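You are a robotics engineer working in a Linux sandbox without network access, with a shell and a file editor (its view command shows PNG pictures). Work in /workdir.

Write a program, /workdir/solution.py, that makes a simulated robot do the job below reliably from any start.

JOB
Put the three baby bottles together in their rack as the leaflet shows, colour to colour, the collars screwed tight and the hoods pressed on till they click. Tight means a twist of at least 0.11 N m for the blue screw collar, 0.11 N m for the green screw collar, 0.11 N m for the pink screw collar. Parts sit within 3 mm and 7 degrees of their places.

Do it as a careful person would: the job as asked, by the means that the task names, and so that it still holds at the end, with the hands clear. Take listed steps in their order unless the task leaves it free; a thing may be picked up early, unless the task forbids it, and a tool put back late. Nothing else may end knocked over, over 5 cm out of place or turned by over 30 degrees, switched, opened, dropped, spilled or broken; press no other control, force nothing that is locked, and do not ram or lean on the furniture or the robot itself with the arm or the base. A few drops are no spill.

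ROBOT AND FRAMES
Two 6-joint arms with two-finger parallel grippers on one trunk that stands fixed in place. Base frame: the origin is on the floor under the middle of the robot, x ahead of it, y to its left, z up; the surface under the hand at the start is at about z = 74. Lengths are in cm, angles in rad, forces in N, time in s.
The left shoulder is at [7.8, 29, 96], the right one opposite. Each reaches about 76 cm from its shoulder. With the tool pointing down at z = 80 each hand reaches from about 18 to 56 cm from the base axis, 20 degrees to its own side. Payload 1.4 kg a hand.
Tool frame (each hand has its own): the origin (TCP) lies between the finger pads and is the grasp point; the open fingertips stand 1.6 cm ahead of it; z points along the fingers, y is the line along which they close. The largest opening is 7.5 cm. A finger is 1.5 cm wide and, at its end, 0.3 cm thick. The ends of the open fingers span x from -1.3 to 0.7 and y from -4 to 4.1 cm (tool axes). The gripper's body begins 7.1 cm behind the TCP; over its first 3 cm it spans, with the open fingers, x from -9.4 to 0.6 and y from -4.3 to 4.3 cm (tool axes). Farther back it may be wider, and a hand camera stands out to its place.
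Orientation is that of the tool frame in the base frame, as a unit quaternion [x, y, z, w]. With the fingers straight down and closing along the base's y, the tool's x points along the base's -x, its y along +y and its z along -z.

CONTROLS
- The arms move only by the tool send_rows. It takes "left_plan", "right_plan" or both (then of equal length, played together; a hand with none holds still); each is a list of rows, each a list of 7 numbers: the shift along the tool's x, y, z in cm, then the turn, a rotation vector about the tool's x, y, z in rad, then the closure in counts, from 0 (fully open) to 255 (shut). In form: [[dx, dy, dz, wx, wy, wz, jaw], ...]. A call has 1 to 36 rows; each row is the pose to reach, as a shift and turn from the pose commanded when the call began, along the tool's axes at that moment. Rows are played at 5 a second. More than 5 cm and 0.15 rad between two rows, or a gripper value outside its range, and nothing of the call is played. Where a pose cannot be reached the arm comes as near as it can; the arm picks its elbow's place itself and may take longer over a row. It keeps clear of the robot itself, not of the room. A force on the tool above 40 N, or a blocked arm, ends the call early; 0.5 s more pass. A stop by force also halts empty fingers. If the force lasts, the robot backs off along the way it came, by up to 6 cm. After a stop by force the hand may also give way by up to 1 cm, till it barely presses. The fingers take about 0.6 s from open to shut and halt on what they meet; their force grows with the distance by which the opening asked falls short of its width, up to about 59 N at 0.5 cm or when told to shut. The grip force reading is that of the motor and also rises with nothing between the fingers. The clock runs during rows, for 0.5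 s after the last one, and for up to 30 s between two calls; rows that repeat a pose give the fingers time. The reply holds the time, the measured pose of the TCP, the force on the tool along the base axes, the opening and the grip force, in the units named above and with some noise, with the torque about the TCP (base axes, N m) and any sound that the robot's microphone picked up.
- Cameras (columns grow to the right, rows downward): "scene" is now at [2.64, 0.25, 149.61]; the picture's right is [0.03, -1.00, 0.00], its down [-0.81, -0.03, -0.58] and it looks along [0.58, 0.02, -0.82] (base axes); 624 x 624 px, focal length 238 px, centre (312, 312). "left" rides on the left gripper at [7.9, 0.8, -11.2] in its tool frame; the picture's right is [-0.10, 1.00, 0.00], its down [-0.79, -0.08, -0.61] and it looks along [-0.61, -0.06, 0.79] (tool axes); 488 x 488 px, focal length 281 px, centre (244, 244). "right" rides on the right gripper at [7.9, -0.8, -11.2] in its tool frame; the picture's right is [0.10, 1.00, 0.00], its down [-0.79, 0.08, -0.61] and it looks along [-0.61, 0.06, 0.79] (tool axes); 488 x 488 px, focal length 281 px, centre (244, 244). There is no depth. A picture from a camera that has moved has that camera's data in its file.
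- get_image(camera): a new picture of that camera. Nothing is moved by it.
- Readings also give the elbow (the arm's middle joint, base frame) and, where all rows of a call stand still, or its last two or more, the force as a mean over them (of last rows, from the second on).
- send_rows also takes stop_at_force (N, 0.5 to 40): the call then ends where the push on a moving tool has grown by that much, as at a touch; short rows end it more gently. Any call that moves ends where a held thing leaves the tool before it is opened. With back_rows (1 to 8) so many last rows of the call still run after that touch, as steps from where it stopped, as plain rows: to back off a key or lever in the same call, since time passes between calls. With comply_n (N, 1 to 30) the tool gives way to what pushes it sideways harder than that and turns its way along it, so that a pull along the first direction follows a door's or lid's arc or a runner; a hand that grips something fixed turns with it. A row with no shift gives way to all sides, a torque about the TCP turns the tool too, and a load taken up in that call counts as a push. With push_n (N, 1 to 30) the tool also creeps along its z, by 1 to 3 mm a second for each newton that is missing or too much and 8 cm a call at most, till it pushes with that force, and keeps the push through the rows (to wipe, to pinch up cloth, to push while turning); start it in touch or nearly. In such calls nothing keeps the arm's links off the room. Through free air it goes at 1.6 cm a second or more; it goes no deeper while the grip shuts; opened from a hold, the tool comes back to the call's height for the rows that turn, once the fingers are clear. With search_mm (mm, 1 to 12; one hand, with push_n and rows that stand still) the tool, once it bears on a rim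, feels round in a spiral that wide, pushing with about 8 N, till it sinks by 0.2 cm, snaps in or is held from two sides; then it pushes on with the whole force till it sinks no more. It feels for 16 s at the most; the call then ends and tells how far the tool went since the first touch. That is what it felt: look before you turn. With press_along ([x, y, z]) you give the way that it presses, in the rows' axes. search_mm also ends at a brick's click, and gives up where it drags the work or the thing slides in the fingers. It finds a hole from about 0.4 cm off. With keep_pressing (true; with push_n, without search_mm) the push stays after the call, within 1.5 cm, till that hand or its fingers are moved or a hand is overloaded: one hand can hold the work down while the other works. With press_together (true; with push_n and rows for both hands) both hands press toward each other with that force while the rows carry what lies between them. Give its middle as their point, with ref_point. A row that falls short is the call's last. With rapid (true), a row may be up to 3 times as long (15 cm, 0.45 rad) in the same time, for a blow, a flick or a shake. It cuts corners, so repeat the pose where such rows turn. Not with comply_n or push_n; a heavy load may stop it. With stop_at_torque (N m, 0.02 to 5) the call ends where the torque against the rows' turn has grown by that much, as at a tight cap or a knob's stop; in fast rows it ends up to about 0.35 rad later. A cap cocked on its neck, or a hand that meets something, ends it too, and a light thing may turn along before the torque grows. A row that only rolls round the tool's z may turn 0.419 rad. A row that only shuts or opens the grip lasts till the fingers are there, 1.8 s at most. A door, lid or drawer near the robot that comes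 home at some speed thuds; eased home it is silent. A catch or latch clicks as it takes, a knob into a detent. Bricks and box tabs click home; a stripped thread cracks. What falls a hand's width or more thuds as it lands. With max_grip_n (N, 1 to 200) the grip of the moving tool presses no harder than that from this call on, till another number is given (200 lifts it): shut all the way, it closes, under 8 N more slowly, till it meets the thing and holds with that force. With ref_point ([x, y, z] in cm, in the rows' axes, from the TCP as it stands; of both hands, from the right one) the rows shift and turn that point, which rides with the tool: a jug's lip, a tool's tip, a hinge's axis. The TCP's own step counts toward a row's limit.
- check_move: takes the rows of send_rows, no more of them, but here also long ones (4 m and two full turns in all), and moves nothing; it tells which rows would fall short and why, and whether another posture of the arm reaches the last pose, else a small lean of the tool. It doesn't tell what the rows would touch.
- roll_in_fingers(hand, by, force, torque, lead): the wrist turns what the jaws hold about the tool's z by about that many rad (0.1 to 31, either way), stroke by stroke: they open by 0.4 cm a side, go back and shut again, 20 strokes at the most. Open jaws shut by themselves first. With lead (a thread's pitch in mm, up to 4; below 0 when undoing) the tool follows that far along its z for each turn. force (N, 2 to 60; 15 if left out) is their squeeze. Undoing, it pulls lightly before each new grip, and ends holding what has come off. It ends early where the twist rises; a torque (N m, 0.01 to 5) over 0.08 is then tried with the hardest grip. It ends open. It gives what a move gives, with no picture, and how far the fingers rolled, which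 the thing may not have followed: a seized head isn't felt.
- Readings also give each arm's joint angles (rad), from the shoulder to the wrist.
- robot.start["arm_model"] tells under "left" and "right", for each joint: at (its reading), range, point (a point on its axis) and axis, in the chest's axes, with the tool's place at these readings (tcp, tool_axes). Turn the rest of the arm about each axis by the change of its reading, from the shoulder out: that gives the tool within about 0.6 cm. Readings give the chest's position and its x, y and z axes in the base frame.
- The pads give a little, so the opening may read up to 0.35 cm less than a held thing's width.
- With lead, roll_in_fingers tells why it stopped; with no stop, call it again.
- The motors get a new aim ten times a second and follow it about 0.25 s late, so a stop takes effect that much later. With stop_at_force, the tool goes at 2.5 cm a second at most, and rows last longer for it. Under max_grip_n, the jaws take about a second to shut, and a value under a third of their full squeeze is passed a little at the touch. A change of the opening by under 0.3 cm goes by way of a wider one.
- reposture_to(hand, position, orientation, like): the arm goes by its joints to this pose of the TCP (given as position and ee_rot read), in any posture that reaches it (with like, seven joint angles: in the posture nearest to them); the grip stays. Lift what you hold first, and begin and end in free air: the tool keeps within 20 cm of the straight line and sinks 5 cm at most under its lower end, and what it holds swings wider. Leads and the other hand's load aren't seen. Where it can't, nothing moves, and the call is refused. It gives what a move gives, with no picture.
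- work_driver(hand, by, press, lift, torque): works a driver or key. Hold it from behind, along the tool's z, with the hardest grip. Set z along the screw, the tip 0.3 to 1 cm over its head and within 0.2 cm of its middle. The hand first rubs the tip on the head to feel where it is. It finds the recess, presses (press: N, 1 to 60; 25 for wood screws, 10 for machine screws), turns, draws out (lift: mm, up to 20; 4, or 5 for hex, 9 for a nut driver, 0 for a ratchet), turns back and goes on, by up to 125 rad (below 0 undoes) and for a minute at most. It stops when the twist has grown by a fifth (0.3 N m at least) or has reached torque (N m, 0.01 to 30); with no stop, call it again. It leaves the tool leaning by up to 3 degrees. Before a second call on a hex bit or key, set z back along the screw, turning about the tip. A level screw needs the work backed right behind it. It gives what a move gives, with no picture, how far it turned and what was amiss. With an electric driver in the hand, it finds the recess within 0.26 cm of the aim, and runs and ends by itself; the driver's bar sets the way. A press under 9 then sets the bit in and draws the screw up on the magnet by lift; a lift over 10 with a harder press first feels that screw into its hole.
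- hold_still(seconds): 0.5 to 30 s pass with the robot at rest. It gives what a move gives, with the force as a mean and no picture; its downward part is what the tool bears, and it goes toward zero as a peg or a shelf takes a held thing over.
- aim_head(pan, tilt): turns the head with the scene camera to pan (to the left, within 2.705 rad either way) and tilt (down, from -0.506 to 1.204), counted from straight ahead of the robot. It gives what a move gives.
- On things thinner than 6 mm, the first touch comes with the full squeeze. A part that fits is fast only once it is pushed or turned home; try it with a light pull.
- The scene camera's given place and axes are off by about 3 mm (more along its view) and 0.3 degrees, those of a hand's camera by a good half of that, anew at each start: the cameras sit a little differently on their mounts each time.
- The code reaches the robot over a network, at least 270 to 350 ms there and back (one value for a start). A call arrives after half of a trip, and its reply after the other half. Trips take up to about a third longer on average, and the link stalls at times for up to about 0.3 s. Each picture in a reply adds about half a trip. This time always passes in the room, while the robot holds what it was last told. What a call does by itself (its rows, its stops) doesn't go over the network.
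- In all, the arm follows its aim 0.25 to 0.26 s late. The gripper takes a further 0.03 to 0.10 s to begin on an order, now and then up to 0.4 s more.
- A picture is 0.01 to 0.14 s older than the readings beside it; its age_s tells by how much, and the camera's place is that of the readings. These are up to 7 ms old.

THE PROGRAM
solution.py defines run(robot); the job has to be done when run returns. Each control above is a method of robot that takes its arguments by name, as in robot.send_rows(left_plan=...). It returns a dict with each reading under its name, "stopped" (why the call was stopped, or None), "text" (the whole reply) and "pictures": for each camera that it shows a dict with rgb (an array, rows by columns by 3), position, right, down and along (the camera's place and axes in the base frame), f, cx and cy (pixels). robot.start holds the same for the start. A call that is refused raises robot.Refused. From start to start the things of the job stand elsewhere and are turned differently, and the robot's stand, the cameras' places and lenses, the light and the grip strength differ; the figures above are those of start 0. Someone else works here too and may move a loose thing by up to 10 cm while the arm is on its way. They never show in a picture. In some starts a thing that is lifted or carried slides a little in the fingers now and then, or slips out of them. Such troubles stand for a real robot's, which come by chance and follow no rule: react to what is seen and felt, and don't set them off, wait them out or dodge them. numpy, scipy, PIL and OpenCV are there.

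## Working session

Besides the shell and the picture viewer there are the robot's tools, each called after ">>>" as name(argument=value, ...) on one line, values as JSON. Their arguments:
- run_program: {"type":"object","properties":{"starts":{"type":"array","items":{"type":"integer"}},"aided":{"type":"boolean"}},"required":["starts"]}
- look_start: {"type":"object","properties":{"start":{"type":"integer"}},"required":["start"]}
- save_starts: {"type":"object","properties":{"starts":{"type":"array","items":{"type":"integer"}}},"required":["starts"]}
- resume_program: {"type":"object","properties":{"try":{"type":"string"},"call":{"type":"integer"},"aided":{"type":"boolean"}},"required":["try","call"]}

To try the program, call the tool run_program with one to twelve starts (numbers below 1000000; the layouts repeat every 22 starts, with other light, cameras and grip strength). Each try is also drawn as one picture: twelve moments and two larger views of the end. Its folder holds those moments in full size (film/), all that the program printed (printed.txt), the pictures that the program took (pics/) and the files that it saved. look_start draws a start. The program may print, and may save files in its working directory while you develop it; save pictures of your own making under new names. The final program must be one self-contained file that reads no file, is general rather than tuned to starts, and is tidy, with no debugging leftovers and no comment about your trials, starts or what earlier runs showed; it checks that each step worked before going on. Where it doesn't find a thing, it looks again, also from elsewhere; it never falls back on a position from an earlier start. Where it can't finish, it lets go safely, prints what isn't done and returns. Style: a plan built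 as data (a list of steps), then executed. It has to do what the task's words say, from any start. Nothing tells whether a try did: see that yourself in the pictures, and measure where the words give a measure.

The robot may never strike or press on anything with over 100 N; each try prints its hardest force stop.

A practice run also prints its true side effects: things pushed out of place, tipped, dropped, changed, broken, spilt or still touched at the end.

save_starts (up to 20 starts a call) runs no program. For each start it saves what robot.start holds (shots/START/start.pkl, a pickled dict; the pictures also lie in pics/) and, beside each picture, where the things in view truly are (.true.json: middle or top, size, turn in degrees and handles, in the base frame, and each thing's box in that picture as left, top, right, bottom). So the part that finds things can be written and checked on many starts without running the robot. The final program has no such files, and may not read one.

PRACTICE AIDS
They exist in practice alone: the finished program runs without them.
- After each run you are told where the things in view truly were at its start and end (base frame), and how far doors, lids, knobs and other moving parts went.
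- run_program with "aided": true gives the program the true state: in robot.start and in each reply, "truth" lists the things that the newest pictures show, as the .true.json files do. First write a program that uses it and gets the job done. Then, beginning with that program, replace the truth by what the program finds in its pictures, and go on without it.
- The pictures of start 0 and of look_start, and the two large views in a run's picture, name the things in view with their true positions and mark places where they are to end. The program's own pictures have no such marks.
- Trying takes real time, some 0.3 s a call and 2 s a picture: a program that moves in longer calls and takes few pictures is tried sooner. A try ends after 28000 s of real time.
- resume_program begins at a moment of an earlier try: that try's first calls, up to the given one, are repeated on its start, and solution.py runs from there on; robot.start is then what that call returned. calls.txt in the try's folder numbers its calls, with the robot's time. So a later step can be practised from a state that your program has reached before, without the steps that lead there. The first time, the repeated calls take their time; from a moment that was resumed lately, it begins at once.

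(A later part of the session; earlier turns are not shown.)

View /workdir/tmp/m0.png

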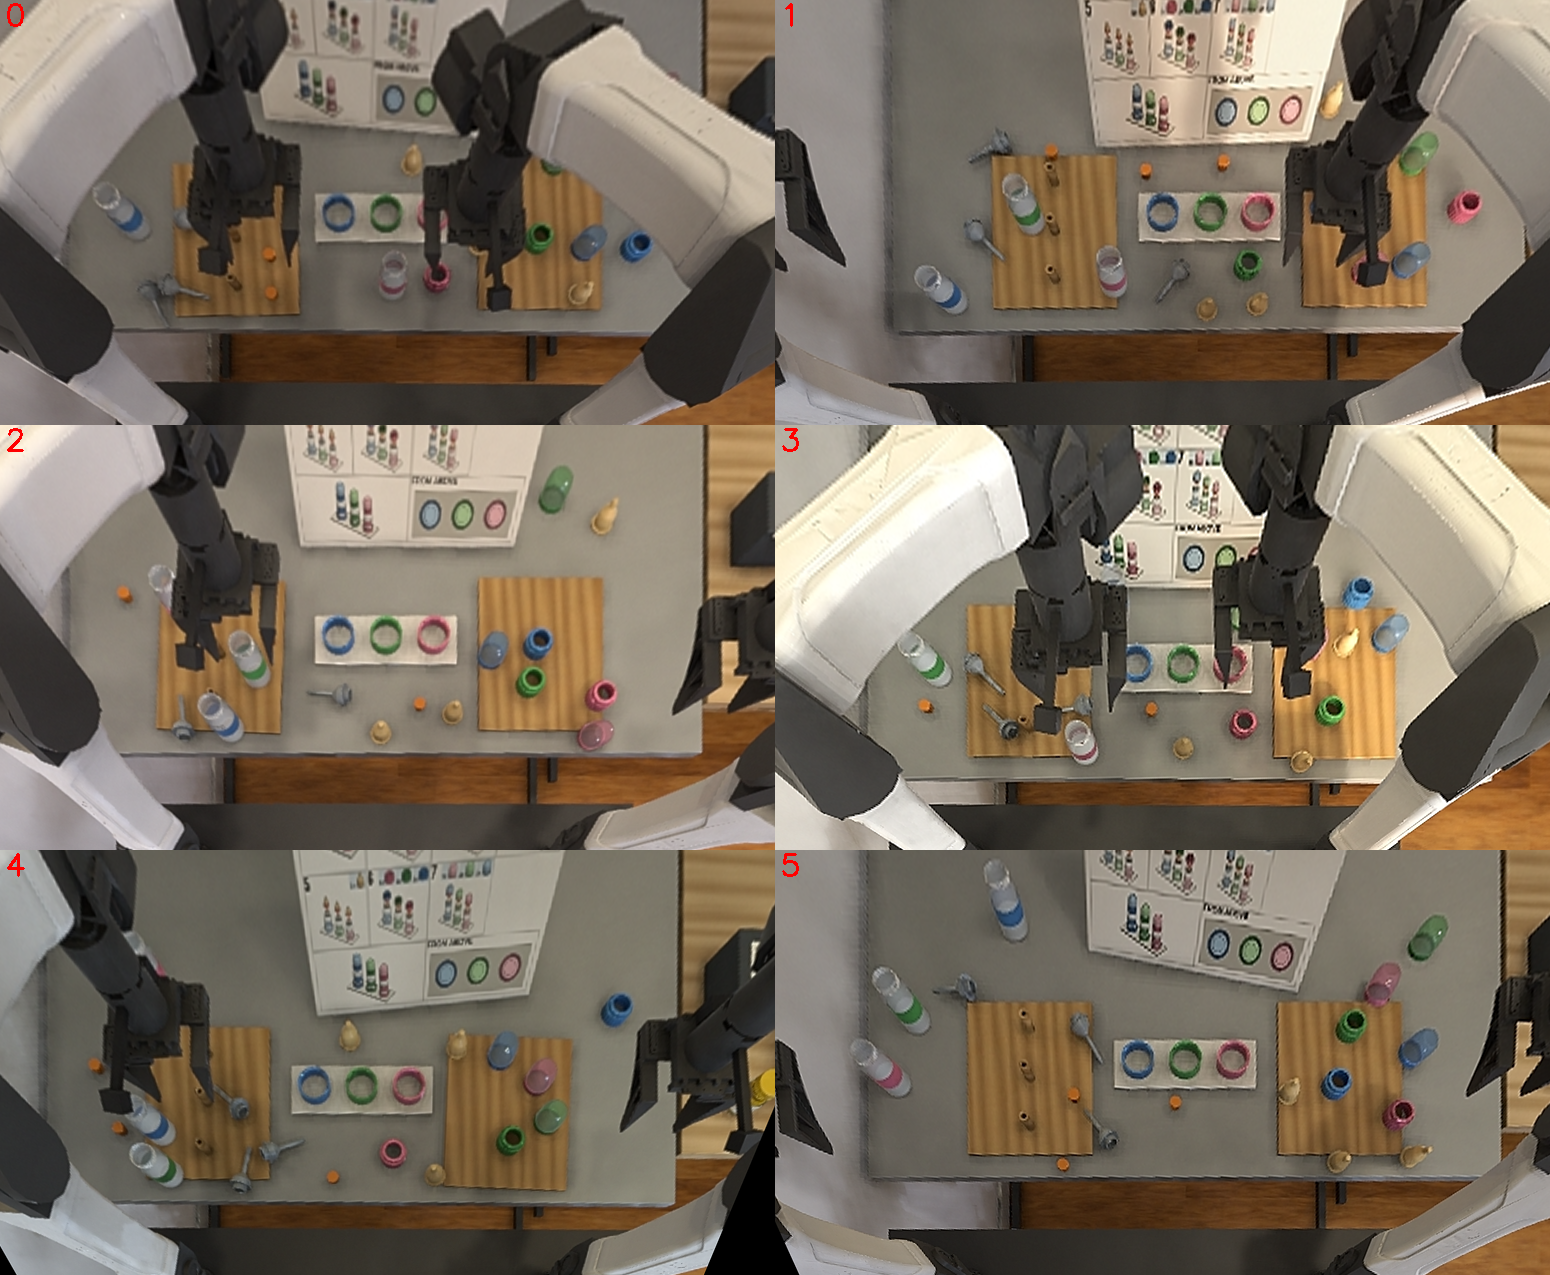

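View /workdir/tmp/m1.png

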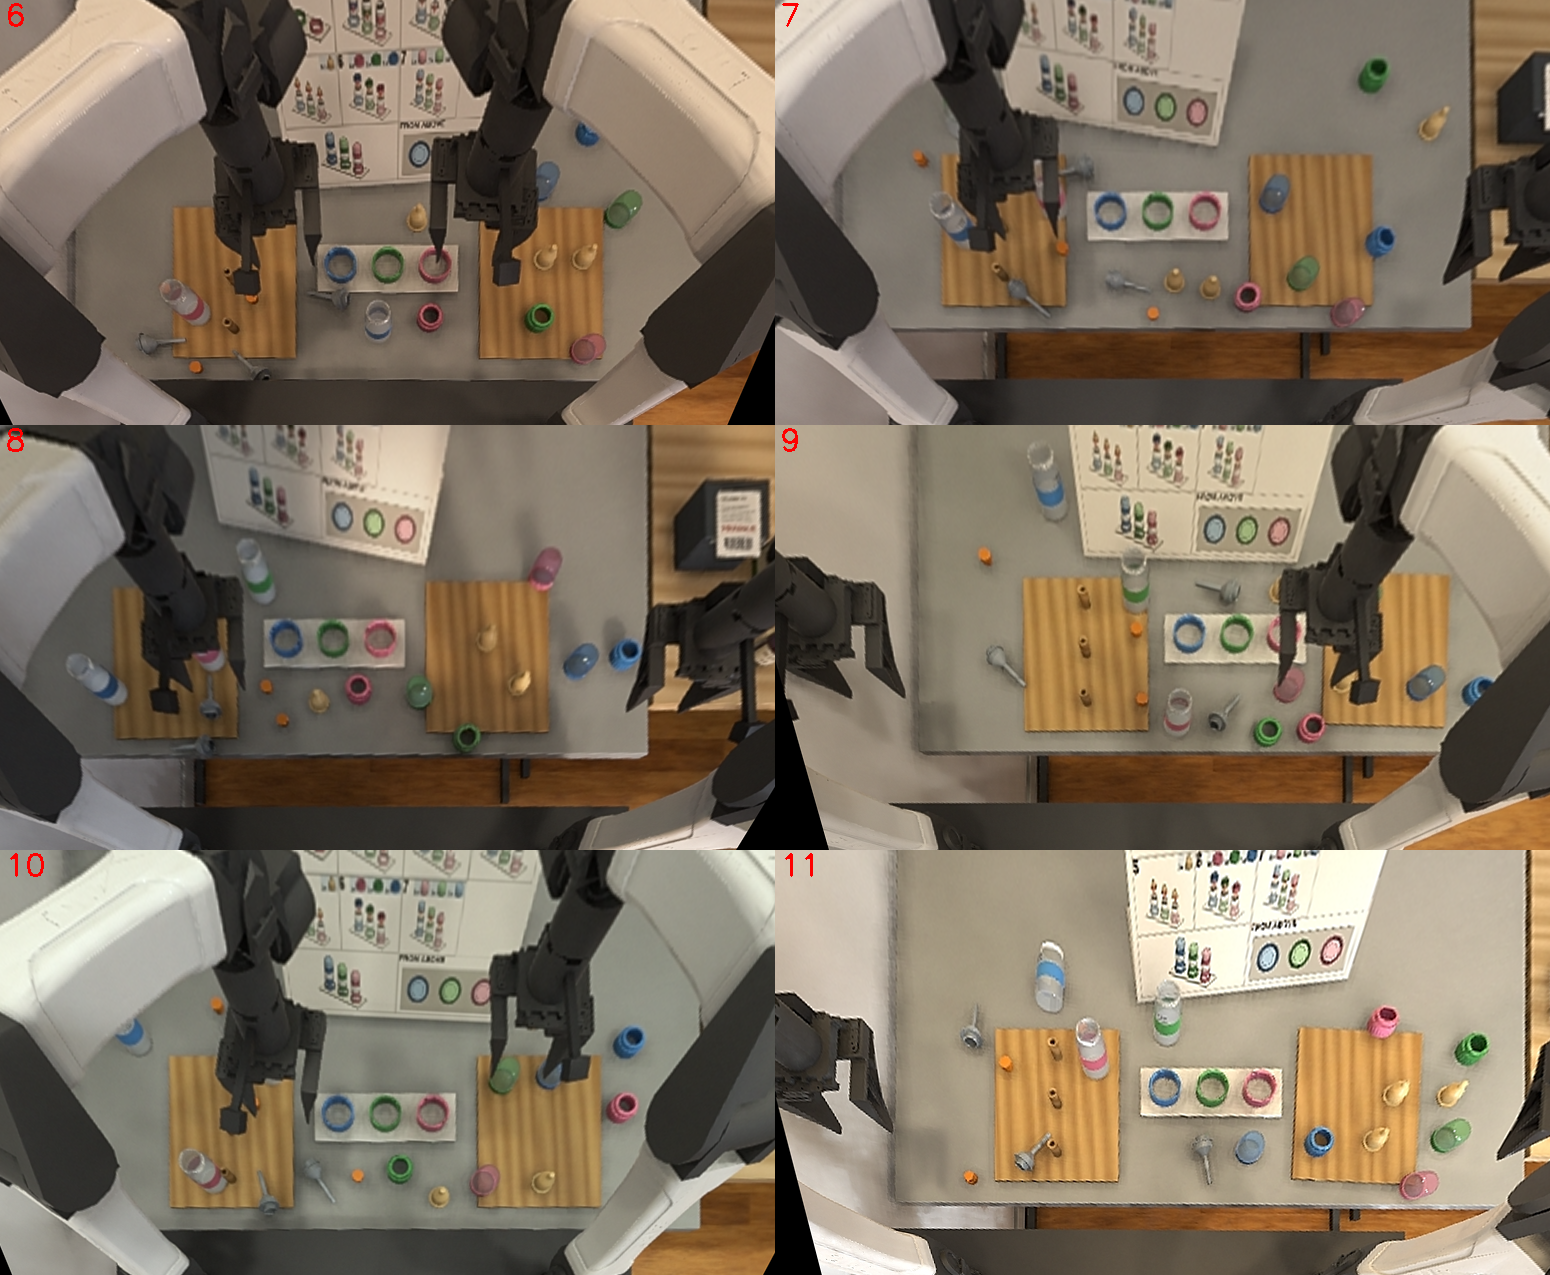

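View /workdir/tmp/m2.png

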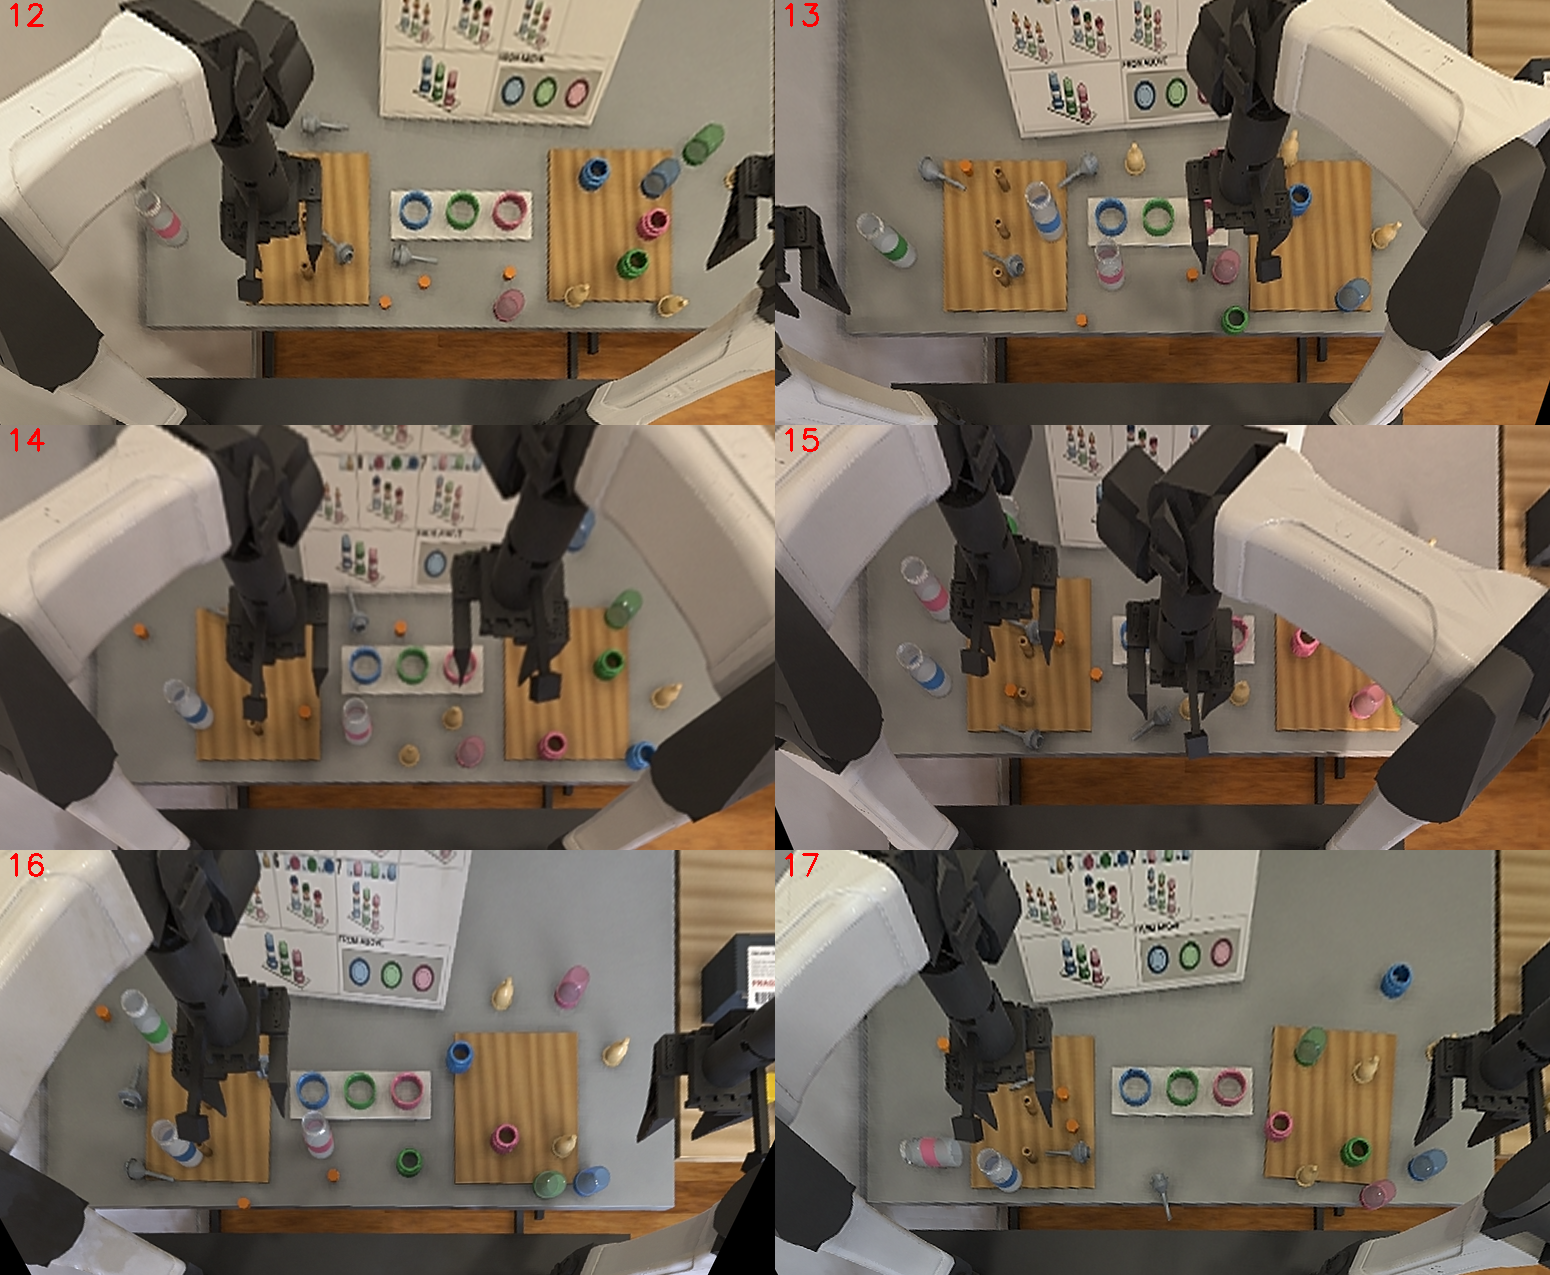

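```bash
cd /workdir; python3 - <<'E'
import json,glob,pickle
for s in [20,21,22,23,24,25]:
    d={}
    for c in ['scene','left','right']:
        for t in json.load(open(f'/workdir/shots/{s}/pics/000_{c}.true.json'))['things']:
            d[(t['name'],tuple(t['centre']))]=t
    print('start',s,len(d))
    for k in sorted(d):
        t=d[k];print('   ',k[0],k[1],t['yaw'],t['tilt'],t['size'] if 'rack' in k[0] or 'board' in k[0] else '')
for s in range(26):
    st=pickle.load(open(f'shots/{s}/start.pkl','rb'))
    print(s,st['left_position'],st['right_position'],st['head pan, tilt'],st['pictures']['scene']['f'],st['pictures']['left']['f'],st['pictures']['right']['f'],st['pictures']['scene']['position'])
print([t for c in ['scene','left','right'] for t in json.load(open(f'/workdir/shots/15/pics/000_{c}.true.json'))['things'] if 'rack' in t['name'] or 'board' in t['name']])
E
```

```text
start 20 16
    blue baby bottle (54.8, 21.8, 79.7) -19.0 0 
    blue screw collar (47.5, -17.7, 76.1) -1.0 0 
    blue teat hood (49.9, -38.3, 77.2) -134.0 0 
    bottle teat (32.1, -41.2, 76.7) -97.0 14 
    bottle teat (33.2, -4.7, 76.3) 52.0 0 
    bottle teat (39.2, -35.9, 77.1) -47.0 0 
    green baby bottle (42.0, 24.6, 79.7) 28.0 0 
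    green screw collar (62.3, -11.1, 75.3) -139.0 0 
    green teat hood (39.7, -25.8, 77.2) -85.0 0 
    pink screw collar (65.5, -39.4, 75.7) 158.0 10 
    vent insert (40.2, 11.8, 74.9) 0.0 0 
    vent insert (48.4, 51.4, 74.9) -85.0 0 
    vent insert (53.3, 28.3, 75.7) 92.0 0 
    vent tube (35.0, 22.3, 75.7) -23.0 84 
    vent tube (37.1, 48.7, 75.6) -131.0 83 
    vent tube (40.1, 2.9, 75.3) 158.0 78 
start 21 16
    blue screw collar (65.7, -44.8, 75.3) 108.0 0 
    blue teat hood (31.5, -25.5, 77.2) 112.0 0 
    bottle teat (41.5, -33.4, 77.1) 49.0 0 
    bottle teat (43.8, -63.8, 76.3) 165.0 0 
    bottle teat (56.2, -15.8, 76.3) -60.0 0 
    green baby bottle (33.8, 15.8, 79.7) -120.0 0 
    green screw collar (61.0, -56.2, 75.3) 159.0 0 
    green teat hood (52.3, -35.0, 77.2) 138.0 0 
    pink baby bottle (36.5, 47.2, 78.9) 130.0 0 
    pink screw collar (30.4, -7.1, 75.3) 156.0 0 
    vent insert (33.5, 27.8, 75.7) -105.0 0 
    vent insert (36.7, -1.4, 74.9) -98.0 0 
    vent insert (59.5, 22.2, 74.9) -42.0 0 
    vent tube (42.6, 19.5, 76.1) 78.0 78 
    vent tube (45.0, 35.8, 75.7) -67.0 72 
    vent tube (52.8, 20.0, 76.1) -124.0 78 
start 22 16
    blue baby bottle (49.2, 46.8, 78.9) -101.0 0 
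    blue screw collar (45.6, -51.4, 75.3) 6.0 0 
    blue teat hood (45.3, -41.1, 77.2) -123.0 0 
    bottle teat (36.2, -40.1, 77.1) 78.0 0 
    bottle teat (45.8, -20.5, 77.1) -33.0 0 
    bottle teat (62.0, -7.3, 76.3) 125.0 0 
    green baby bottle (76.5, 29.5, 78.9) -33.0 0 
    green screw collar (46.6, -31.8, 76.1) 138.0 0 
    green teat hood (62.2, -35.2, 77.2) -79.0 0 
    pink baby bottle (37.7, -3.5, 78.9) -147.0 0 
    vent insert (35.5, 19.9, 75.7) 39.0 0 
    vent insert (42.9, 20.3, 75.7) 146.0 0 
    vent insert (53.8, 26.1, 75.7) 56.0 0 
    vent tube (33.4, 42.5, 75.3) 111.0 78 
    vent tube (36.0, 36.6, 76.0) 159.0 79 
    vent tube (47.9, 34.0, 76.1) 148.0 78 
start 23 16
    blue baby bottle (35.0, 38.1, 78.9) -171.0 0 
    blue screw collar (52.7, -34.5, 76.1) 53.0 0 
    blue teat hood (41.2, -50.3, 77.2) -79.0 0 
    bottle teat (32.9, -11.6, 76.3) 18.0 0 
    bottle teat (33.9, -21.6, 76.3) 132.0 0 
    bottle teat (73.2, -36.3, 76.3) 74.0 0 
    green baby bottle (50.1, 22.6, 79.7) 150.0 0 
    green screw collar (41.4, -19.5, 75.3) -5.0 0 
    green teat hood (61.5, -52.0, 77.2) 135.0 0 
    pink baby bottle (37.7, 6.6, 79.7) 5.0 0 
    vent insert (59.7, 0.2, 74.9) 106.0 0 
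    vent insert (61.3, -14.9, 74.9) 49.0 0 
    vent insert (62.9, 18.3, 75.7) -136.0 0 
    vent tube (38.0, -4.5, 75.3) 52.0 78 
    vent tube (45.9, 31.3, 75.7) 135.0 84 
    vent tube (64.2, 31.0, 75.3) 21.0 78 
start 24 16
    blue baby bottle (33.5, 28.1, 79.7) -83.0 0 
    blue screw collar (49.5, -31.6, 76.1) 52.0 0 
    blue teat hood (47.7, -22.7, 77.2) -73.0 0 
    bottle teat (32.9, -1.2, 76.3) -36.0 0 
    bottle teat (36.8, -15.4, 76.3) 115.0 0 
    bottle teat (74.4, -44.9, 76.3) -144.0 0 
    green baby bottle (44.1, 22.9, 79.7) 26.0 0 
    green screw collar (42.1, -30.2, 76.1) 2.0 0 
    pink baby bottle (55.3, 36.5, 79.7) -159.0 0 
    pink screw collar (39.5, -43.8, 76.1) -165.0 0 
    vent insert (38.2, -8.8, 74.9) 93.0 0 
    vent insert (50.6, 20.3, 75.7) -75.0 0 
    vent insert (59.7, 48.9, 74.9) 147.0 0 
    vent tube (35.6, 37.3, 75.9) -81.0 81 
    vent tube (40.3, 9.0, 75.3) -8.0 78 
    vent tube (60.2, 27.5, 76.1) 23.0 78 
start 25 16
    blue baby bottle (57.0, 6.1, 78.9) 0.0 0 
    blue screw collar (60.6, -41.9, 75.7) 72.0 10 
    blue teat hood (51.9, -47.4, 77.2) 26.0 0 
    bottle teat (27.0, -30.8, 76.8) 144.0 16 
    bottle teat (30.2, -7.4, 76.3) 20.0 0 
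    bottle teat (50.6, -39.3, 77.1) 133.0 0 
    green baby bottle (44.9, 41.3, 78.9) 50.0 0 
    green screw collar (37.2, -36.2, 76.1) -65.0 0 
    green teat hood (56.6, -19.1, 76.4) -52.0 0 
    pink baby bottle (29.2, 12.0, 79.7) 164.0 0 
    vent insert (37.6, -1.0, 74.9) 62.0 0 
    vent insert (38.0, 43.3, 74.9) 99.0 0 
    vent insert (52.9, 11.6, 75.7) 168.0 0 
    vent tube (35.0, 28.7, 76.1) -42.0 78 
    vent tube (37.2, 15.1, 76.1) 12.0 78 
    vent tube (43.5, 31.3, 76.1) 134.0 78 
0 [30.01, 14.42, 99.19] [30.65, -12.83, 95.51] [0.035, 0.953] 237.5 280.8 280.8 [  2.64   0.25 149.61]
1 [28.39, 42.99, 101.04] [31.4, -23.68, 95.44] [-0.105, 1.134] 265.5 280.8 280.8 [  1.44  -0.64 148.4 ]
2 [35.05, 18.31, 95.5] [26.94, -45.5, 97.41] [-0.042, 1.194] 287.0 280.8 280.8 [  1.03  -0.24 148.05]
3 [26.0, 7.89, 101.31] [30.25, -13.86, 99.25] [0.023, 1.054] 256.5 280.8 280.8 [  2.02   0.16 148.92]
4 [33.47, 27.87, 95.4] [29.52, -40.07, 95.12] [0.061, 1.051] 314.3 280.8 280.8 [  2.03   0.4  148.94]
5 [24.84, 47.92, 97.21] [34.24, -49.88, 95.52] [-0.089, 1.026] 285.4 280.8 280.8 [  2.18  -0.61 149.1 ]
6 [30.51, 13.4, 97.8] [30.63, -12.57, 98.41] [0.019, 1.098] 306.9 280.8 280.8 [1.7300e+00 1.3000e-01 1.4863e+02]
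7 [35.55, 16.98, 95.47] [27.36, -44.76, 98.78] [-0.042, 1.038] 260.1 280.8 280.8 [  2.11  -0.27 149.01]
8 [32.21, 23.02, 95.42] [29.05, -41.4, 95.2] [0.068, 0.922] 264.2 280.8 280.8 [  2.81   0.5  149.84]
9 [30.19, 38.97, 95.44] [31.89, -23.23, 95.48] [-0.25, 1.019] 282.2 280.8 280.8 [  2.03  -1.69 149.15]
10 [30.79, 12.68, 95.51] [37.05, -20.87, 95.47] [-0.051, 1.11] 293.6 280.8 280.8 [  1.64  -0.31 148.56]
11 [28.83, 41.77, 95.22] [22.65, -50.08, 101.5] [-0.206, 1.086] 294.7 280.8 280.8 [  1.67  -1.31 148.71]
12 [30.65, 12.82, 95.52] [31.17, -53.63, 95.55] [-0.204, 0.993] 240.7 280.8 280.8 [  2.26  -1.42 149.33]
13 [24.6, 47.98, 95.3] [31.17, -11.34, 95.58] [0.068, 1.187] 281.0 280.8 280.8 [  1.07   0.39 148.09]
14 [31.38, 12.12, 95.53] [29.74, -14.83, 101.18] [-0.131, 1.054] 245.9 280.8 280.8 [  1.96  -0.87 148.91]
15 [35.42, 17.64, 95.55] [26.68, -4.77, 98.03] [-0.087, 1.061] 286.2 280.8 280.8 [  1.95  -0.57 148.87]
16 [29.2, 16.07, 101.34] [28.89, -42.25, 95.39] [0.021, 1.016] 314.0 280.8 280.8 [  2.26   0.15 149.17]
17 [29.02, 16.33, 97.62] [27.85, -44.34, 95.17] [-0.098, 0.96] 256.3 280.8 280.8 [  2.58  -0.71 149.57]
18 [32.55, 22.67, 97.57] [28.39, -42.41, 99.23] [0.093, 1.131] 301.4 280.8 280.8 [  1.46   0.57 148.42]
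19 [33.01, 21.62, 98.85] [32.48, -8.01, 95.5] [0.047, 1.037] 320.3 280.8 280.8 [  2.12   0.31 149.03]
20 [33.08, 21.81, 95.4] [27.51, -44.25, 95.33] [0.094, 1.012] 283.4 280.8 280.8 [  2.26   0.64 149.2 ]
21 [30.4, 25.3, 95.44] [28.79, -42.16, 97.9] [-0.084, 1.143] 266.0 280.8 280.8 [  1.39  -0.5  148.35]
22 [25.74, 47.05, 95.18] [35.07, -17.94, 95.53] [0.017, 0.883] 298.8 280.8 280.8 [3.1100e+00 1.3000e-01 1.5003e+02]
23 [28.31, 42.93, 97.91] [31.9, -23.13, 102.16] [-0.061, 0.958] 302.5 280.8 280.8 [  2.61  -0.44 149.58]
24 [25.87, 47.2, 98.13] [31.72, -9.48, 95.56] [-0.03, 1.201] 259.5 280.8 280.8 [  0.99  -0.17 148.02]
25 [30.13, 14.41, 98.87] [31.72, -53.1, 95.62] [0.023, 1.105] 294.2 280.8 280.8 [1.6700e+00 1.4000e-01 1.4858e+02]
[{'name': 'bottle board', 'centre': [48.4, 23.3, 76.4], 'size': [24.5, 30.0, 4.8], 'yaw': -90.0, 'tilt': 0, 'foot_top_z': [74.0, 78.8], 'box': [169, 262, 259, 355]}, {'name': 'bottle rack', 'centre': [51.2, -7.2, 75.4], 'size': [28.0, 9.5, 2.8], 'yaw': -90.0, 'tilt': 0, 'foot_top_z': [74.0, 76.8], 'box': [272, 273, 365, 306]}, {'name': 'bottle board', 'centre': [48.4, 23.3, 76.4], 'size': [24.5, 30.0, 4.8], 'yaw': -90.0, 'tilt': 0, 'foot_top_z': [74.0, 78.8], 'box': [163, 66, 402, 299]}, {'name': 'bottle rack', 'centre': [51.2, -7.2, 75.4], 'size': [28.0, 9.5, 2.8], 'yaw': -90.0, 'tilt': 0, 'foot_top_z': [74.0, 76.8], 'box': [0, 218, 182, 295]}, {'name': 'bottle board', 'centre': [48.4, 23.3, 76.4], 'size': [24.5, 30.0, 4.8], 'yaw': -90.0, 'tilt': 0, 'foot_top_z': [74.0, 78.8], 'box': [292, 172, 488, 311]}, {'name': 'bottle rack', 'centre': [51.2, -7.2, 75.4], 'size': [28.0, 9.5, 2.8], 'yaw': -90.0, 'tilt': 0, 'foot_top_z': [74.0, 76.8], 'box': [111, 232, 289, 286]}]
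```

```bash
cd /workdir; cat > solution.py <<'E'
import numpy as np, time, os, json
from scipy.spatial.transform import Rotation as Ro
def run(robot):
    print(os.getcwd())
    s=robot.start
    cmd={h:(np.array(s[h+'_position']),Ro.from_quat(s[h+'_ee_rot'])) for h in ('left','right')}
    D=Ro.from_quat([0,1,0,0])
    def go(h,p,R,jaw=0,**k):
        p0,R0=cmd[h]
        dp=R0.inv().apply(np.array(p)-p0);dw=(R0.inv()*R).as_rotvec()
        n=int(max(np.linalg.norm(dp)/3,np.linalg.norm(dw)/.12))+1
        rows=[[*(dp*i/n),*(dw*i/n),jaw] for i in range(1,n+1)]
        rows+=[rows[-1]]*2
        t=time.time()
        r=robot.send_rows(**{h+'_plan':rows},**k)
        cmd[h]=(np.array(p,float),R)
        print('go',h,p,'->',r[h+'_position'],np.round(np.degrees((R.inv()*Ro.from_quat(r[h+'_ee_rot'])).as_rotvec()),2),r[h+'_wrist_force'],r['time'],'real',round(time.time()-t,2),list(r['pictures']),r['stopped'])
        return r
    def pic(c):
        t=time.time();r=robot.get_image(camera=c);print('pic',c,round(time.time()-t,2));return r
    r=go('left',[30,45,100],D);print(r['text']);print(r.keys())
    r=go('right',[30,-45,100],D)
    r=pic('scene');print(r['text']);print(json.dumps(r.get('truth')))
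    go('left',[35,-3,100],D)
    go('left',[35,-3,84],D);pic('left')
    go('left',[35,-3,80],D);pic('left')
    go('left',[35,-3,100],D)
    go('left',[50,0,100],D);pic('left')
    go('left',[57,0,83],D);pic('left')
    go('left',[50,0,100],D)
    go('left',[30,45,100],D)
    go('right',[33,-18,100],D)
    go('right',[33,-18,84],D);pic('right')
    go('right',[40,-20,84],D);pic('right')
    go('right',[40,-44,86],D);pic('right')
    go('right',[40,-44,100],D)
    print(robot.aim_head(pan=0,tilt=.7)['text'])
    pic('scene')
E
```

```text
(no output)
```

>>> run_program(starts=[1], aided=true)

```text
start 1: the program ran to its end; ended at 43 s after 25 calls; force stops 0; side effects: none; picture: runs/004_start1/film.png
truly, at the start (base frame, cm): blue baby bottle middle [35.0, 38.1, 78.9], turned -171.0 degrees; vent tube middle [64.2, 31.0, 75.3], turned 21.0 degrees; vent insert middle [62.9, 18.3, 75.7], turned -136.0 degrees; bottle teat middle [32.9, -11.6, 76.3], turned 18.0 degrees; green baby bottle middle [50.1, 22.6, 79.7], turned 150.0 degrees; vent tube middle [38.0, -4.5, 75.3], turned 52.0 degrees; vent insert middle [59.7, 0.2, 74.9], turned 106.0 degrees; bottle teat middle [73.2, -36.3, 76.3], turned 74.0 degrees; pink baby bottle middle [37.7, 6.6, 79.7], turned 5.0 degrees; vent tube middle [45.9, 31.3, 75.7], turned 135.0 degrees; vent insert middle [61.3, -14.9, 74.9], turned 49.0 degrees; bottle teat middle [33.9, -21.6, 76.3], turned 132.0 degrees; blue screw collar middle [52.7, -34.5, 76.1], turned 53.0 degrees; blue teat hood middle [41.2, -50.3, 77.2], turned -79.0 degrees; green screw collar middle [41.4, -19.5, 75.3], turned -5.0 degrees; green teat hood middle [61.5, -52.0, 77.2], turned 135.0 degrees
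truly, at the end (base frame, cm): blue baby bottle middle [35.0, 38.1, 78.9], turned -171.0 degrees; vent tube middle [64.2, 31.0, 75.3], turned 21.0 degrees; vent insert middle [62.9, 18.3, 75.7], turned -136.0 degrees; bottle teat middle [32.9, -11.6, 76.3], turned 18.0 degrees; green baby bottle middle [50.1, 22.6, 79.7], turned 150.0 degrees; vent tube middle [38.0, -4.5, 75.3], turned 52.0 degrees; vent insert middle [59.7, 0.2, 74.9], turned 106.0 degrees; bottle teat middle [73.2, -36.3, 76.3], turned 74.0 degrees; pink baby bottle middle [37.7, 6.6, 79.7], turned 5.0 degrees; vent tube middle [45.9, 31.3, 75.7], turned 135.0 degrees; vent insert middle [61.3, -14.9, 74.9], turned 49.0 degrees; bottle teat middle [41.5, -27.0, 76.3], turned 141.0 degrees; blue screw collar middle [52.7, -34.5, 76.1], turned 53.0 degrees; blue teat hood middle [41.2, -50.3, 77.2], turned -79.0 degrees; green screw collar middle [41.4, -19.5, 75.3], turned -5.0 degrees; green teat hood middle [61.5, -52.0, 77.2], turned 135.0 degrees
9.6]}]
go left [35, -3, 100] -> [33.91, 6.37, 100.16] [ 1.37 -0.69  0.8 ] [-7.8, 6.4, -5.0] 8.2 real 2.02 [] None
go left [35, -3, 84] -> [34.09, 6.09, 84.68] [ 1.15 -0.46  0.11] [1.2, 0.7, 2.8] 10.7 real 1.56 [] None
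pic left 1.04
go left [35, -3, 80] -> [34.2, 6.01, 80.88] [ 1.15 -0.46  0.11] [1.3, -0.2, 2.2] 12.8 real 0.94 [] None
pic left 0.72
go left [35, -3, 100] -> [33.75, 6.44, 99.26] [0.34 0.69 0.11] [-2.1, 2.8, -5.1] 15.8 real 1.55 [] None
go left [50, 0, 100] -> [34.95, 6.43, 100.07] [ 1.49 -1.03 -0.34] [-6.4, 4.1, -3.5] 16.9 real 0.57 [] None
pic left 1.08
go left [57, 0, 83] -> [41.97, 6.43, 83.44] [ 0.34  0.46 -0.34] [-7.1, 1.7, 0.5] 19.9 real 1.5 [] None
pic left 0.61
go left [50, 0, 100] -> [36.55, 6.75, 98.11] [0.46 0.46 0.34] [0.0, 1.4, -3.0] 22.5 real 1.51 [] None
go left [30, 45, 100] -> [18.59, 43.64, 99.25] [2.18 1.83 8.94] [3.4, -4.3, 1.5] 26.7 real 2.71 [] stopped in row 17 (left hand): the arm was blocked (forearm on something outside); the commanded pose is now the measured one
go right [33, -18, 100] -> [33.25, -17.47, 99.81] [-0.46 -0.69 -0.11] [-7.2, -3.1, -5.0] 29.9 real 1.98 [] None
go right [33, -18, 84] -> [33.45, -17.31, 84.4] [-0.57 -1.03  0.  ] [1.3, 0.6, 2.1] 32.4 real 2.24 [] None
pic right 0.85
go right [40, -20, 84] -> [40.08, -19.35, 84.22] [-0.34 -1.26  1.03] [-9.4, -2.4, 0.5] 34.7 real 1.38 [] None
pic right 0.77
go right [40, -44, 86] -> [39.92, -43.69, 86.33] [ 1.03 -1.26  1.15] [-8.1, 2.4, -0.3] 38.2 real 2.27 [] None
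pic right 0.96
go right [40, -44, 100] -> [39.99, -43.68, 99.21] [0.46 0.11 1.03] [-2.8, 1.8, -3.5] 40.9 real 1.6 [] None
time: 42.5
left_position: [18.6, 43.53, 99.26]
left_ee_rot: [0.072, 0.997, -0.018, -0.016]
left_wrist_force: [1.3, -2.3, 1.6]
left_wrist_torque: [-0.1, 0.06, -0.08]
left_grip_width: 7.48
left_grasp_force: 0.1
left_joint angles: [-0.654, -0.18, 0.0, 1.946, 1.424, 1.566, -0.799]
left_elbow: [3.88, 28.36, 122.03]
right_position: [40.0, -43.67, 99.22]
right_ee_rot: [0.009, 1.0, -0.004, -0.001]
right_wrist_force: [-2.3, 0.8, -3.3]
right_wrist_torque: [-0.05, -0.09, -0.08]
right_grip_width: 7.52
right_grasp_force: 0.1
right_joint angles: [-0.34, 0.56, 0.0, 1.058, 1.522, 1.58, -0.323]
right_elbow: [21.05, -35.3, 118.2]
the left forearm leant on something, up to 5 N
chest position: [0.0, -0.03, 96.02]
chest axes: [[1.0, 0.0, -0.0001], [0.0, 1.0, 0.0002], [0.0001, -0.0002, 1.0]]
head pan, tilt: [0.002, 0.7]
hardest press of base, trunk or arm so far: 46 N
stops so far: 1
pic scene 0.78
```

```bash
cd /workdir/runs/004_start1; ls . pics film; cut -c1-400 printed.txt | head -60; cat calls.txt | cut -c1-200
```

```text
.:
calls.txt
film
film.png
pics
printed.txt
solution.py

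film:
00_0s.png
01_4s.png
02_4s.png
03_11s.png
04_17s.png
05_23s.png
06_23s.png
07_30s.png
08_38s.png
09_43s.png
10_43s.png
11_43s.png

pics:
000_left.json
000_left.png
000_right.json
000_right.png
000_scene.json
000_scene.png
003_scene.json
003_scene.png
007_left.json
007_left.png
009_left.json
009_left.png
013_left.json
013_left.png
015_left.json
015_left.png
022_right.json
022_right.png
024_right.json
024_right.png
027_right.json
027_right.png
030_scene.json
030_scene.png
/workdir/runs/004_start1
go left [30, 45, 100] -> [29.37, 44.29, 99.93] [ 0.34  1.38 -0.46] [-5.1, -3.6, -3.8] 1.3 real 1.06 [] None
time: 1.3
left_position: [29.37, 44.29, 99.93]
left_ee_rot: [-0.004, 1.0, -0.003, -0.012]
left_wrist_force: [-5.1, -3.6, -3.8]
left_mean force: [-4.75, -4.15, -3.71]
left_wrist_torque: [-0.02, 0.1, 0.07]
left_grip_width: 7.48
left_grasp_force: 0.1
left_joint angles: [-0.473, 0.178, 0.0, 1.559, 1.429, 1.576, -0.464]
left_elbow: [11.75, 32.97, 121.84]
right_position: [31.41, -23.69, 95.44]
right_ee_rot: [-0.003, 1.0, 0.008, -0.001]
right_wrist_force: [-0.2, 0.3, -0.2]
right_mean force: [0.23, 0.0, -0.27]
right_wrist_torque: [-0.01, 0.03, -0.02]
right_grip_width: 7.52
right_grasp_force: 0.0
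right_joint angles: [0.201, 0.127, 0.0, 1.792, 1.22, 1.555, 0.195]
right_elbow: [11.22, -28.8, 122.1]
left joints allow a turn about the tool's z of: [1.571, -2.618]
chest position: [-0.01, -0.01, 96.02]
chest axes: [[1.0, 0.0, 0.0], [0.0, 1.0, 0.0], [0.0, 0.0, 1.0]]
head pan, tilt: [-0.105, 1.134]
dict_keys(['stopped', 'text', 'time', 'left_position', 'left_ee_rot', 'left_wrist_force', 'left_mean force', 'left_wrist_torque', 'left_grip_width', 'left_grasp_force', 'left_joint angles', 'left_elbow', 'right_position', 'right_ee_rot', 'right_wrist_force', 'right_mean force', 'right_wrist_torque', 'right_grip_width', 'right_grasp_force', 'right_joint angles', 'right_elbow', "left joints allow a 
go right [30, -45, 100] -> [29.98, -44.59, 99.79] [ 0.23 -0.34  0.57] [-7.0, 3.3, -5.4] 4.2 real 1.51 [] None
pic scene 1.03
taken
[{"name": "blue baby bottle", "centre": [35.0, 38.1, 78.9], "size": [5.1, 5.1, 9.8], "yaw": -171.0, "tilt": 0, "foot_top_z": [74.0, 83.8]}, {"name": "vent tube", "centre": [64.2, 31.0, 75.3], "size": [4.1, 4.1, 9.0], "yaw": 21.0, "tilt": 78, "foot_top_z": [72.0, 78.5]}, {"name": "vent insert", "centre": [62.9, 18.3, 75.7], "size": [2.3, 2.3, 1.8], "yaw": -136.0, "tilt": 0, "foot_top_z": [74.8, 76.
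go left [35, -3, 100] -> [33.91, 6.37, 100.16] [ 1.37 -0.69  0.8 ] [-7.8, 6.4, -5.0] 8.2 real 2.02 [] None
go left [35, -3, 84] -> [34.09, 6.09, 84.68] [ 1.15 -0.46  0.11] [1.2, 0.7, 2.8] 10.7 real 1.56 [] None
pic left 1.04
go left [35, -3, 80] -> [34.2, 6.01, 80.88] [ 1.15 -0.46  0.11] [1.3, -0.2, 2.2] 12.8 real 0.94 [] None
pic left 0.72
go left [35, -3, 100] -> [33.75, 6.44, 99.26] [0.34 0.69 0.11] [-2.1, 2.8, -5.1] 15.8 real 1.55 [] None
go left [50, 0, 100] -> [34.95, 6.43, 100.07] [ 1.49 -1.03 -0.34] [-6.4, 4.1, -3.5] 16.9 real 0.57 [] None
pic left 1.08
go left [57, 0, 83] -> [41.97, 6.43, 83.44] [ 0.34  0.46 -0.34] [-7.1, 1.7, 0.5] 19.9 real 1.5 [] None
pic left 0.61
go left [50, 0, 100] -> [36.55, 6.75, 98.11] [0.46 0.46 0.34] [0.0, 1.4, -3.0] 22.5 real 1.51 [] None
go left [30, 45, 100] -> [18.59, 43.64, 99.25] [2.18 1.83 8.94] [3.4, -4.3, 1.5] 26.7 real 2.71 [] stopped in row 17 (left hand): the arm was blocked (forearm on something outside); the commanded pose is now the measured one
go right [33, -18, 100] -> [33.25, -17.47, 99.81] [-0.46 -0.69 -0.11] [-7.2, -3.1, -5.0] 29.9 real 1.98 [] None
go right [33, -18, 84] -> [33.45, -17.31, 84.4] [-0.57 -1.03  0.  ] [1.3, 0.6, 2.1] 32.4 real 2.24 [] None
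pic right 0.85
go right [40, -20, 84] -> [40.08, -19.35, 84.22] [-0.34 -1.26  1.03] [-9.4, -2.4, 0.5] 34.7 real 1.38 [] None
pic right 0.77
go right [40, -44, 86] -> [39.92, -43.69, 86.33] [ 1.03 -1.26  1.15] [-8.1, 2.4, -0.3] 38.2 real 2.27 [] None
pic right 0.96
go right [40, -44, 100] -> [39.99, -43.68, 99.21] [0.46 0.11 1.03] [-2.8, 1.8, -3.5] 40.9 real 1.6 [] None
time: 42.5
left_position: [18.6, 43.53, 99.26]
left_ee_rot: [0.072, 0.997, -0.018, -0.016]
left_wrist_force: [1.3, -2.3, 1.6]
left_wrist_torque: [-0.1, 0.06, -0.08]
left_grip_width: 7.48
left_grasp_force: 0.1
left_joint angles: [-0.654, -0.18, 0.0, 1.946, 1.424, 1.566, -0.799]
left_elbow: [3.88, 28.36, 122.03]
right_position: [40.0, -43.67, 99.22]
1 1.3 s send_rows
2 4.2 s send_rows
3 4.5 s get_image
4 8.2 s send_rows
5 10.7 s send_rows
6 11.0 s get_image
7 12.8 s send_rows
8 13.1 s get_image
9 15.8 s send_rows
10 16.9 s send_rows
11 17.1 s get_image
12 19.9 s send_rows
13 20.2 s get_image
14 22.5 s send_rows
15 26.7 s send_rows
16 29.9 s send_rows
17 32.4 s send_rows
18 32.8 s get_image
19 34.7 s send_rows
20 35.0 s get_image
21 38.2 s send_rows
22 38.5 s get_image
23 40.9 s send_rows
24 42.5 s aim_head
25 42.8 s get_image
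```

View /workdir/runs/004_start1/film.png

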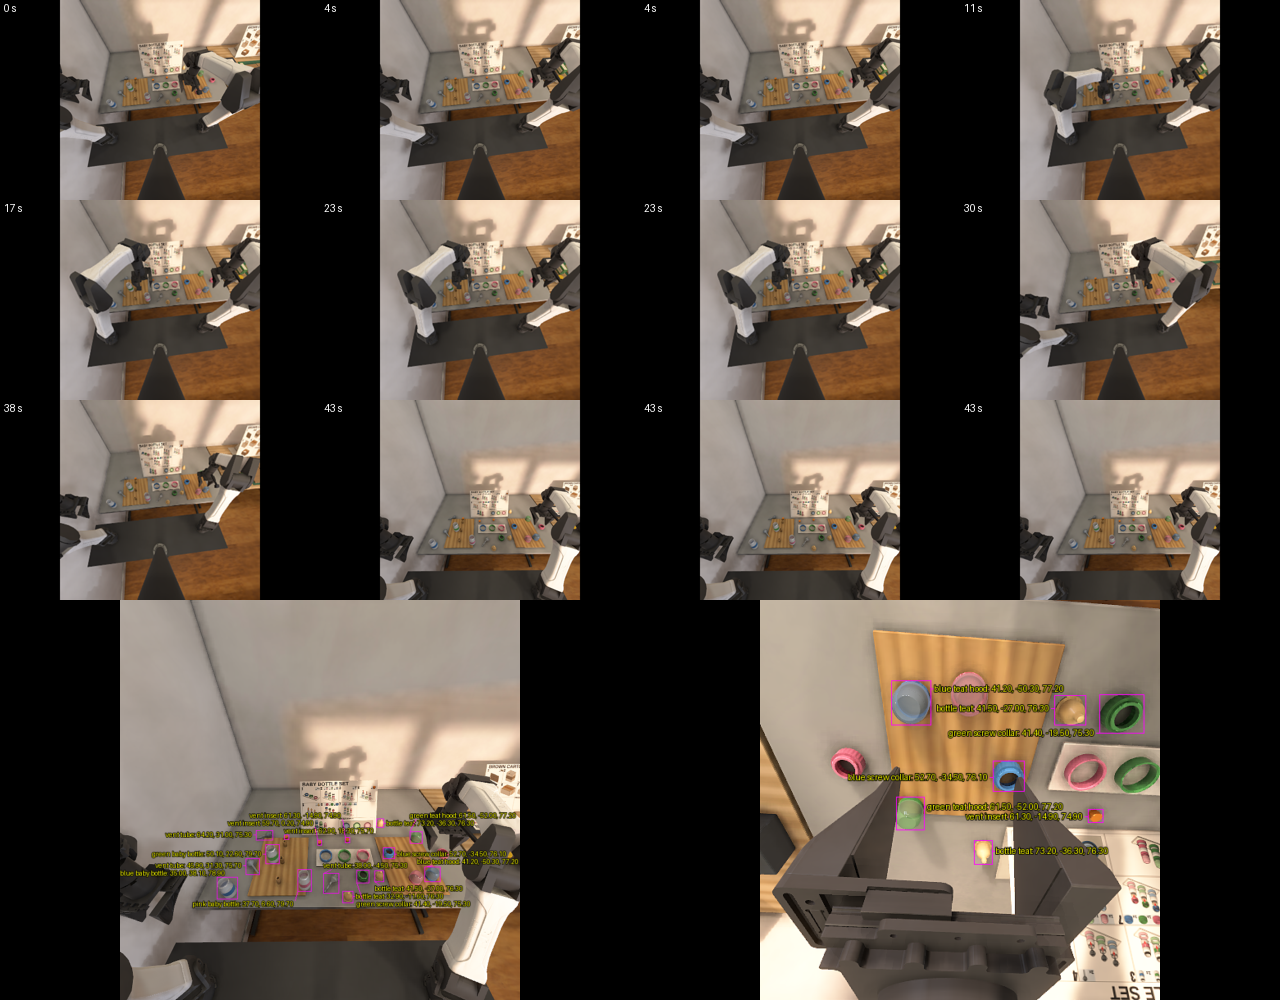

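```bash
cd /workdir; cat > mont.py <<'E'
import sys,cv2,numpy as np
out=sys.argv[1];cols=int(sys.argv[2]);sc=float(sys.argv[3])
ims=[]
for f in sys.argv[4:]:
    im=cv2.imread(f);im=cv2.resize(im,(int(488*sc),int(488*sc)),interpolation=cv2.INTER_CUBIC if sc>1 else cv2.INTER_AREA)
    cv2.putText(im,f.split('/')[-1][:-4],(5,18),0,.6,(0,255,255),2);ims.append(im)
while len(ims)%cols:ims.append(ims[0]*0)
cv2.imwrite(out,np.vstack([np.hstack(ims[i:i+cols]) for i in range(0,len(ims),cols)]))
E
P=runs/004_start1/pics; python3 mont.py tmp/a.png 2 1.6 $P/007_left.png $P/009_left.png $P/022_right.png $P/024_right.png;  python3 mont.py tmp/b.png 2 1.6 $P/013_left.png $P/015_left.png $P/027_right.png $P/030_scene.png
```

```text
(no output)
```

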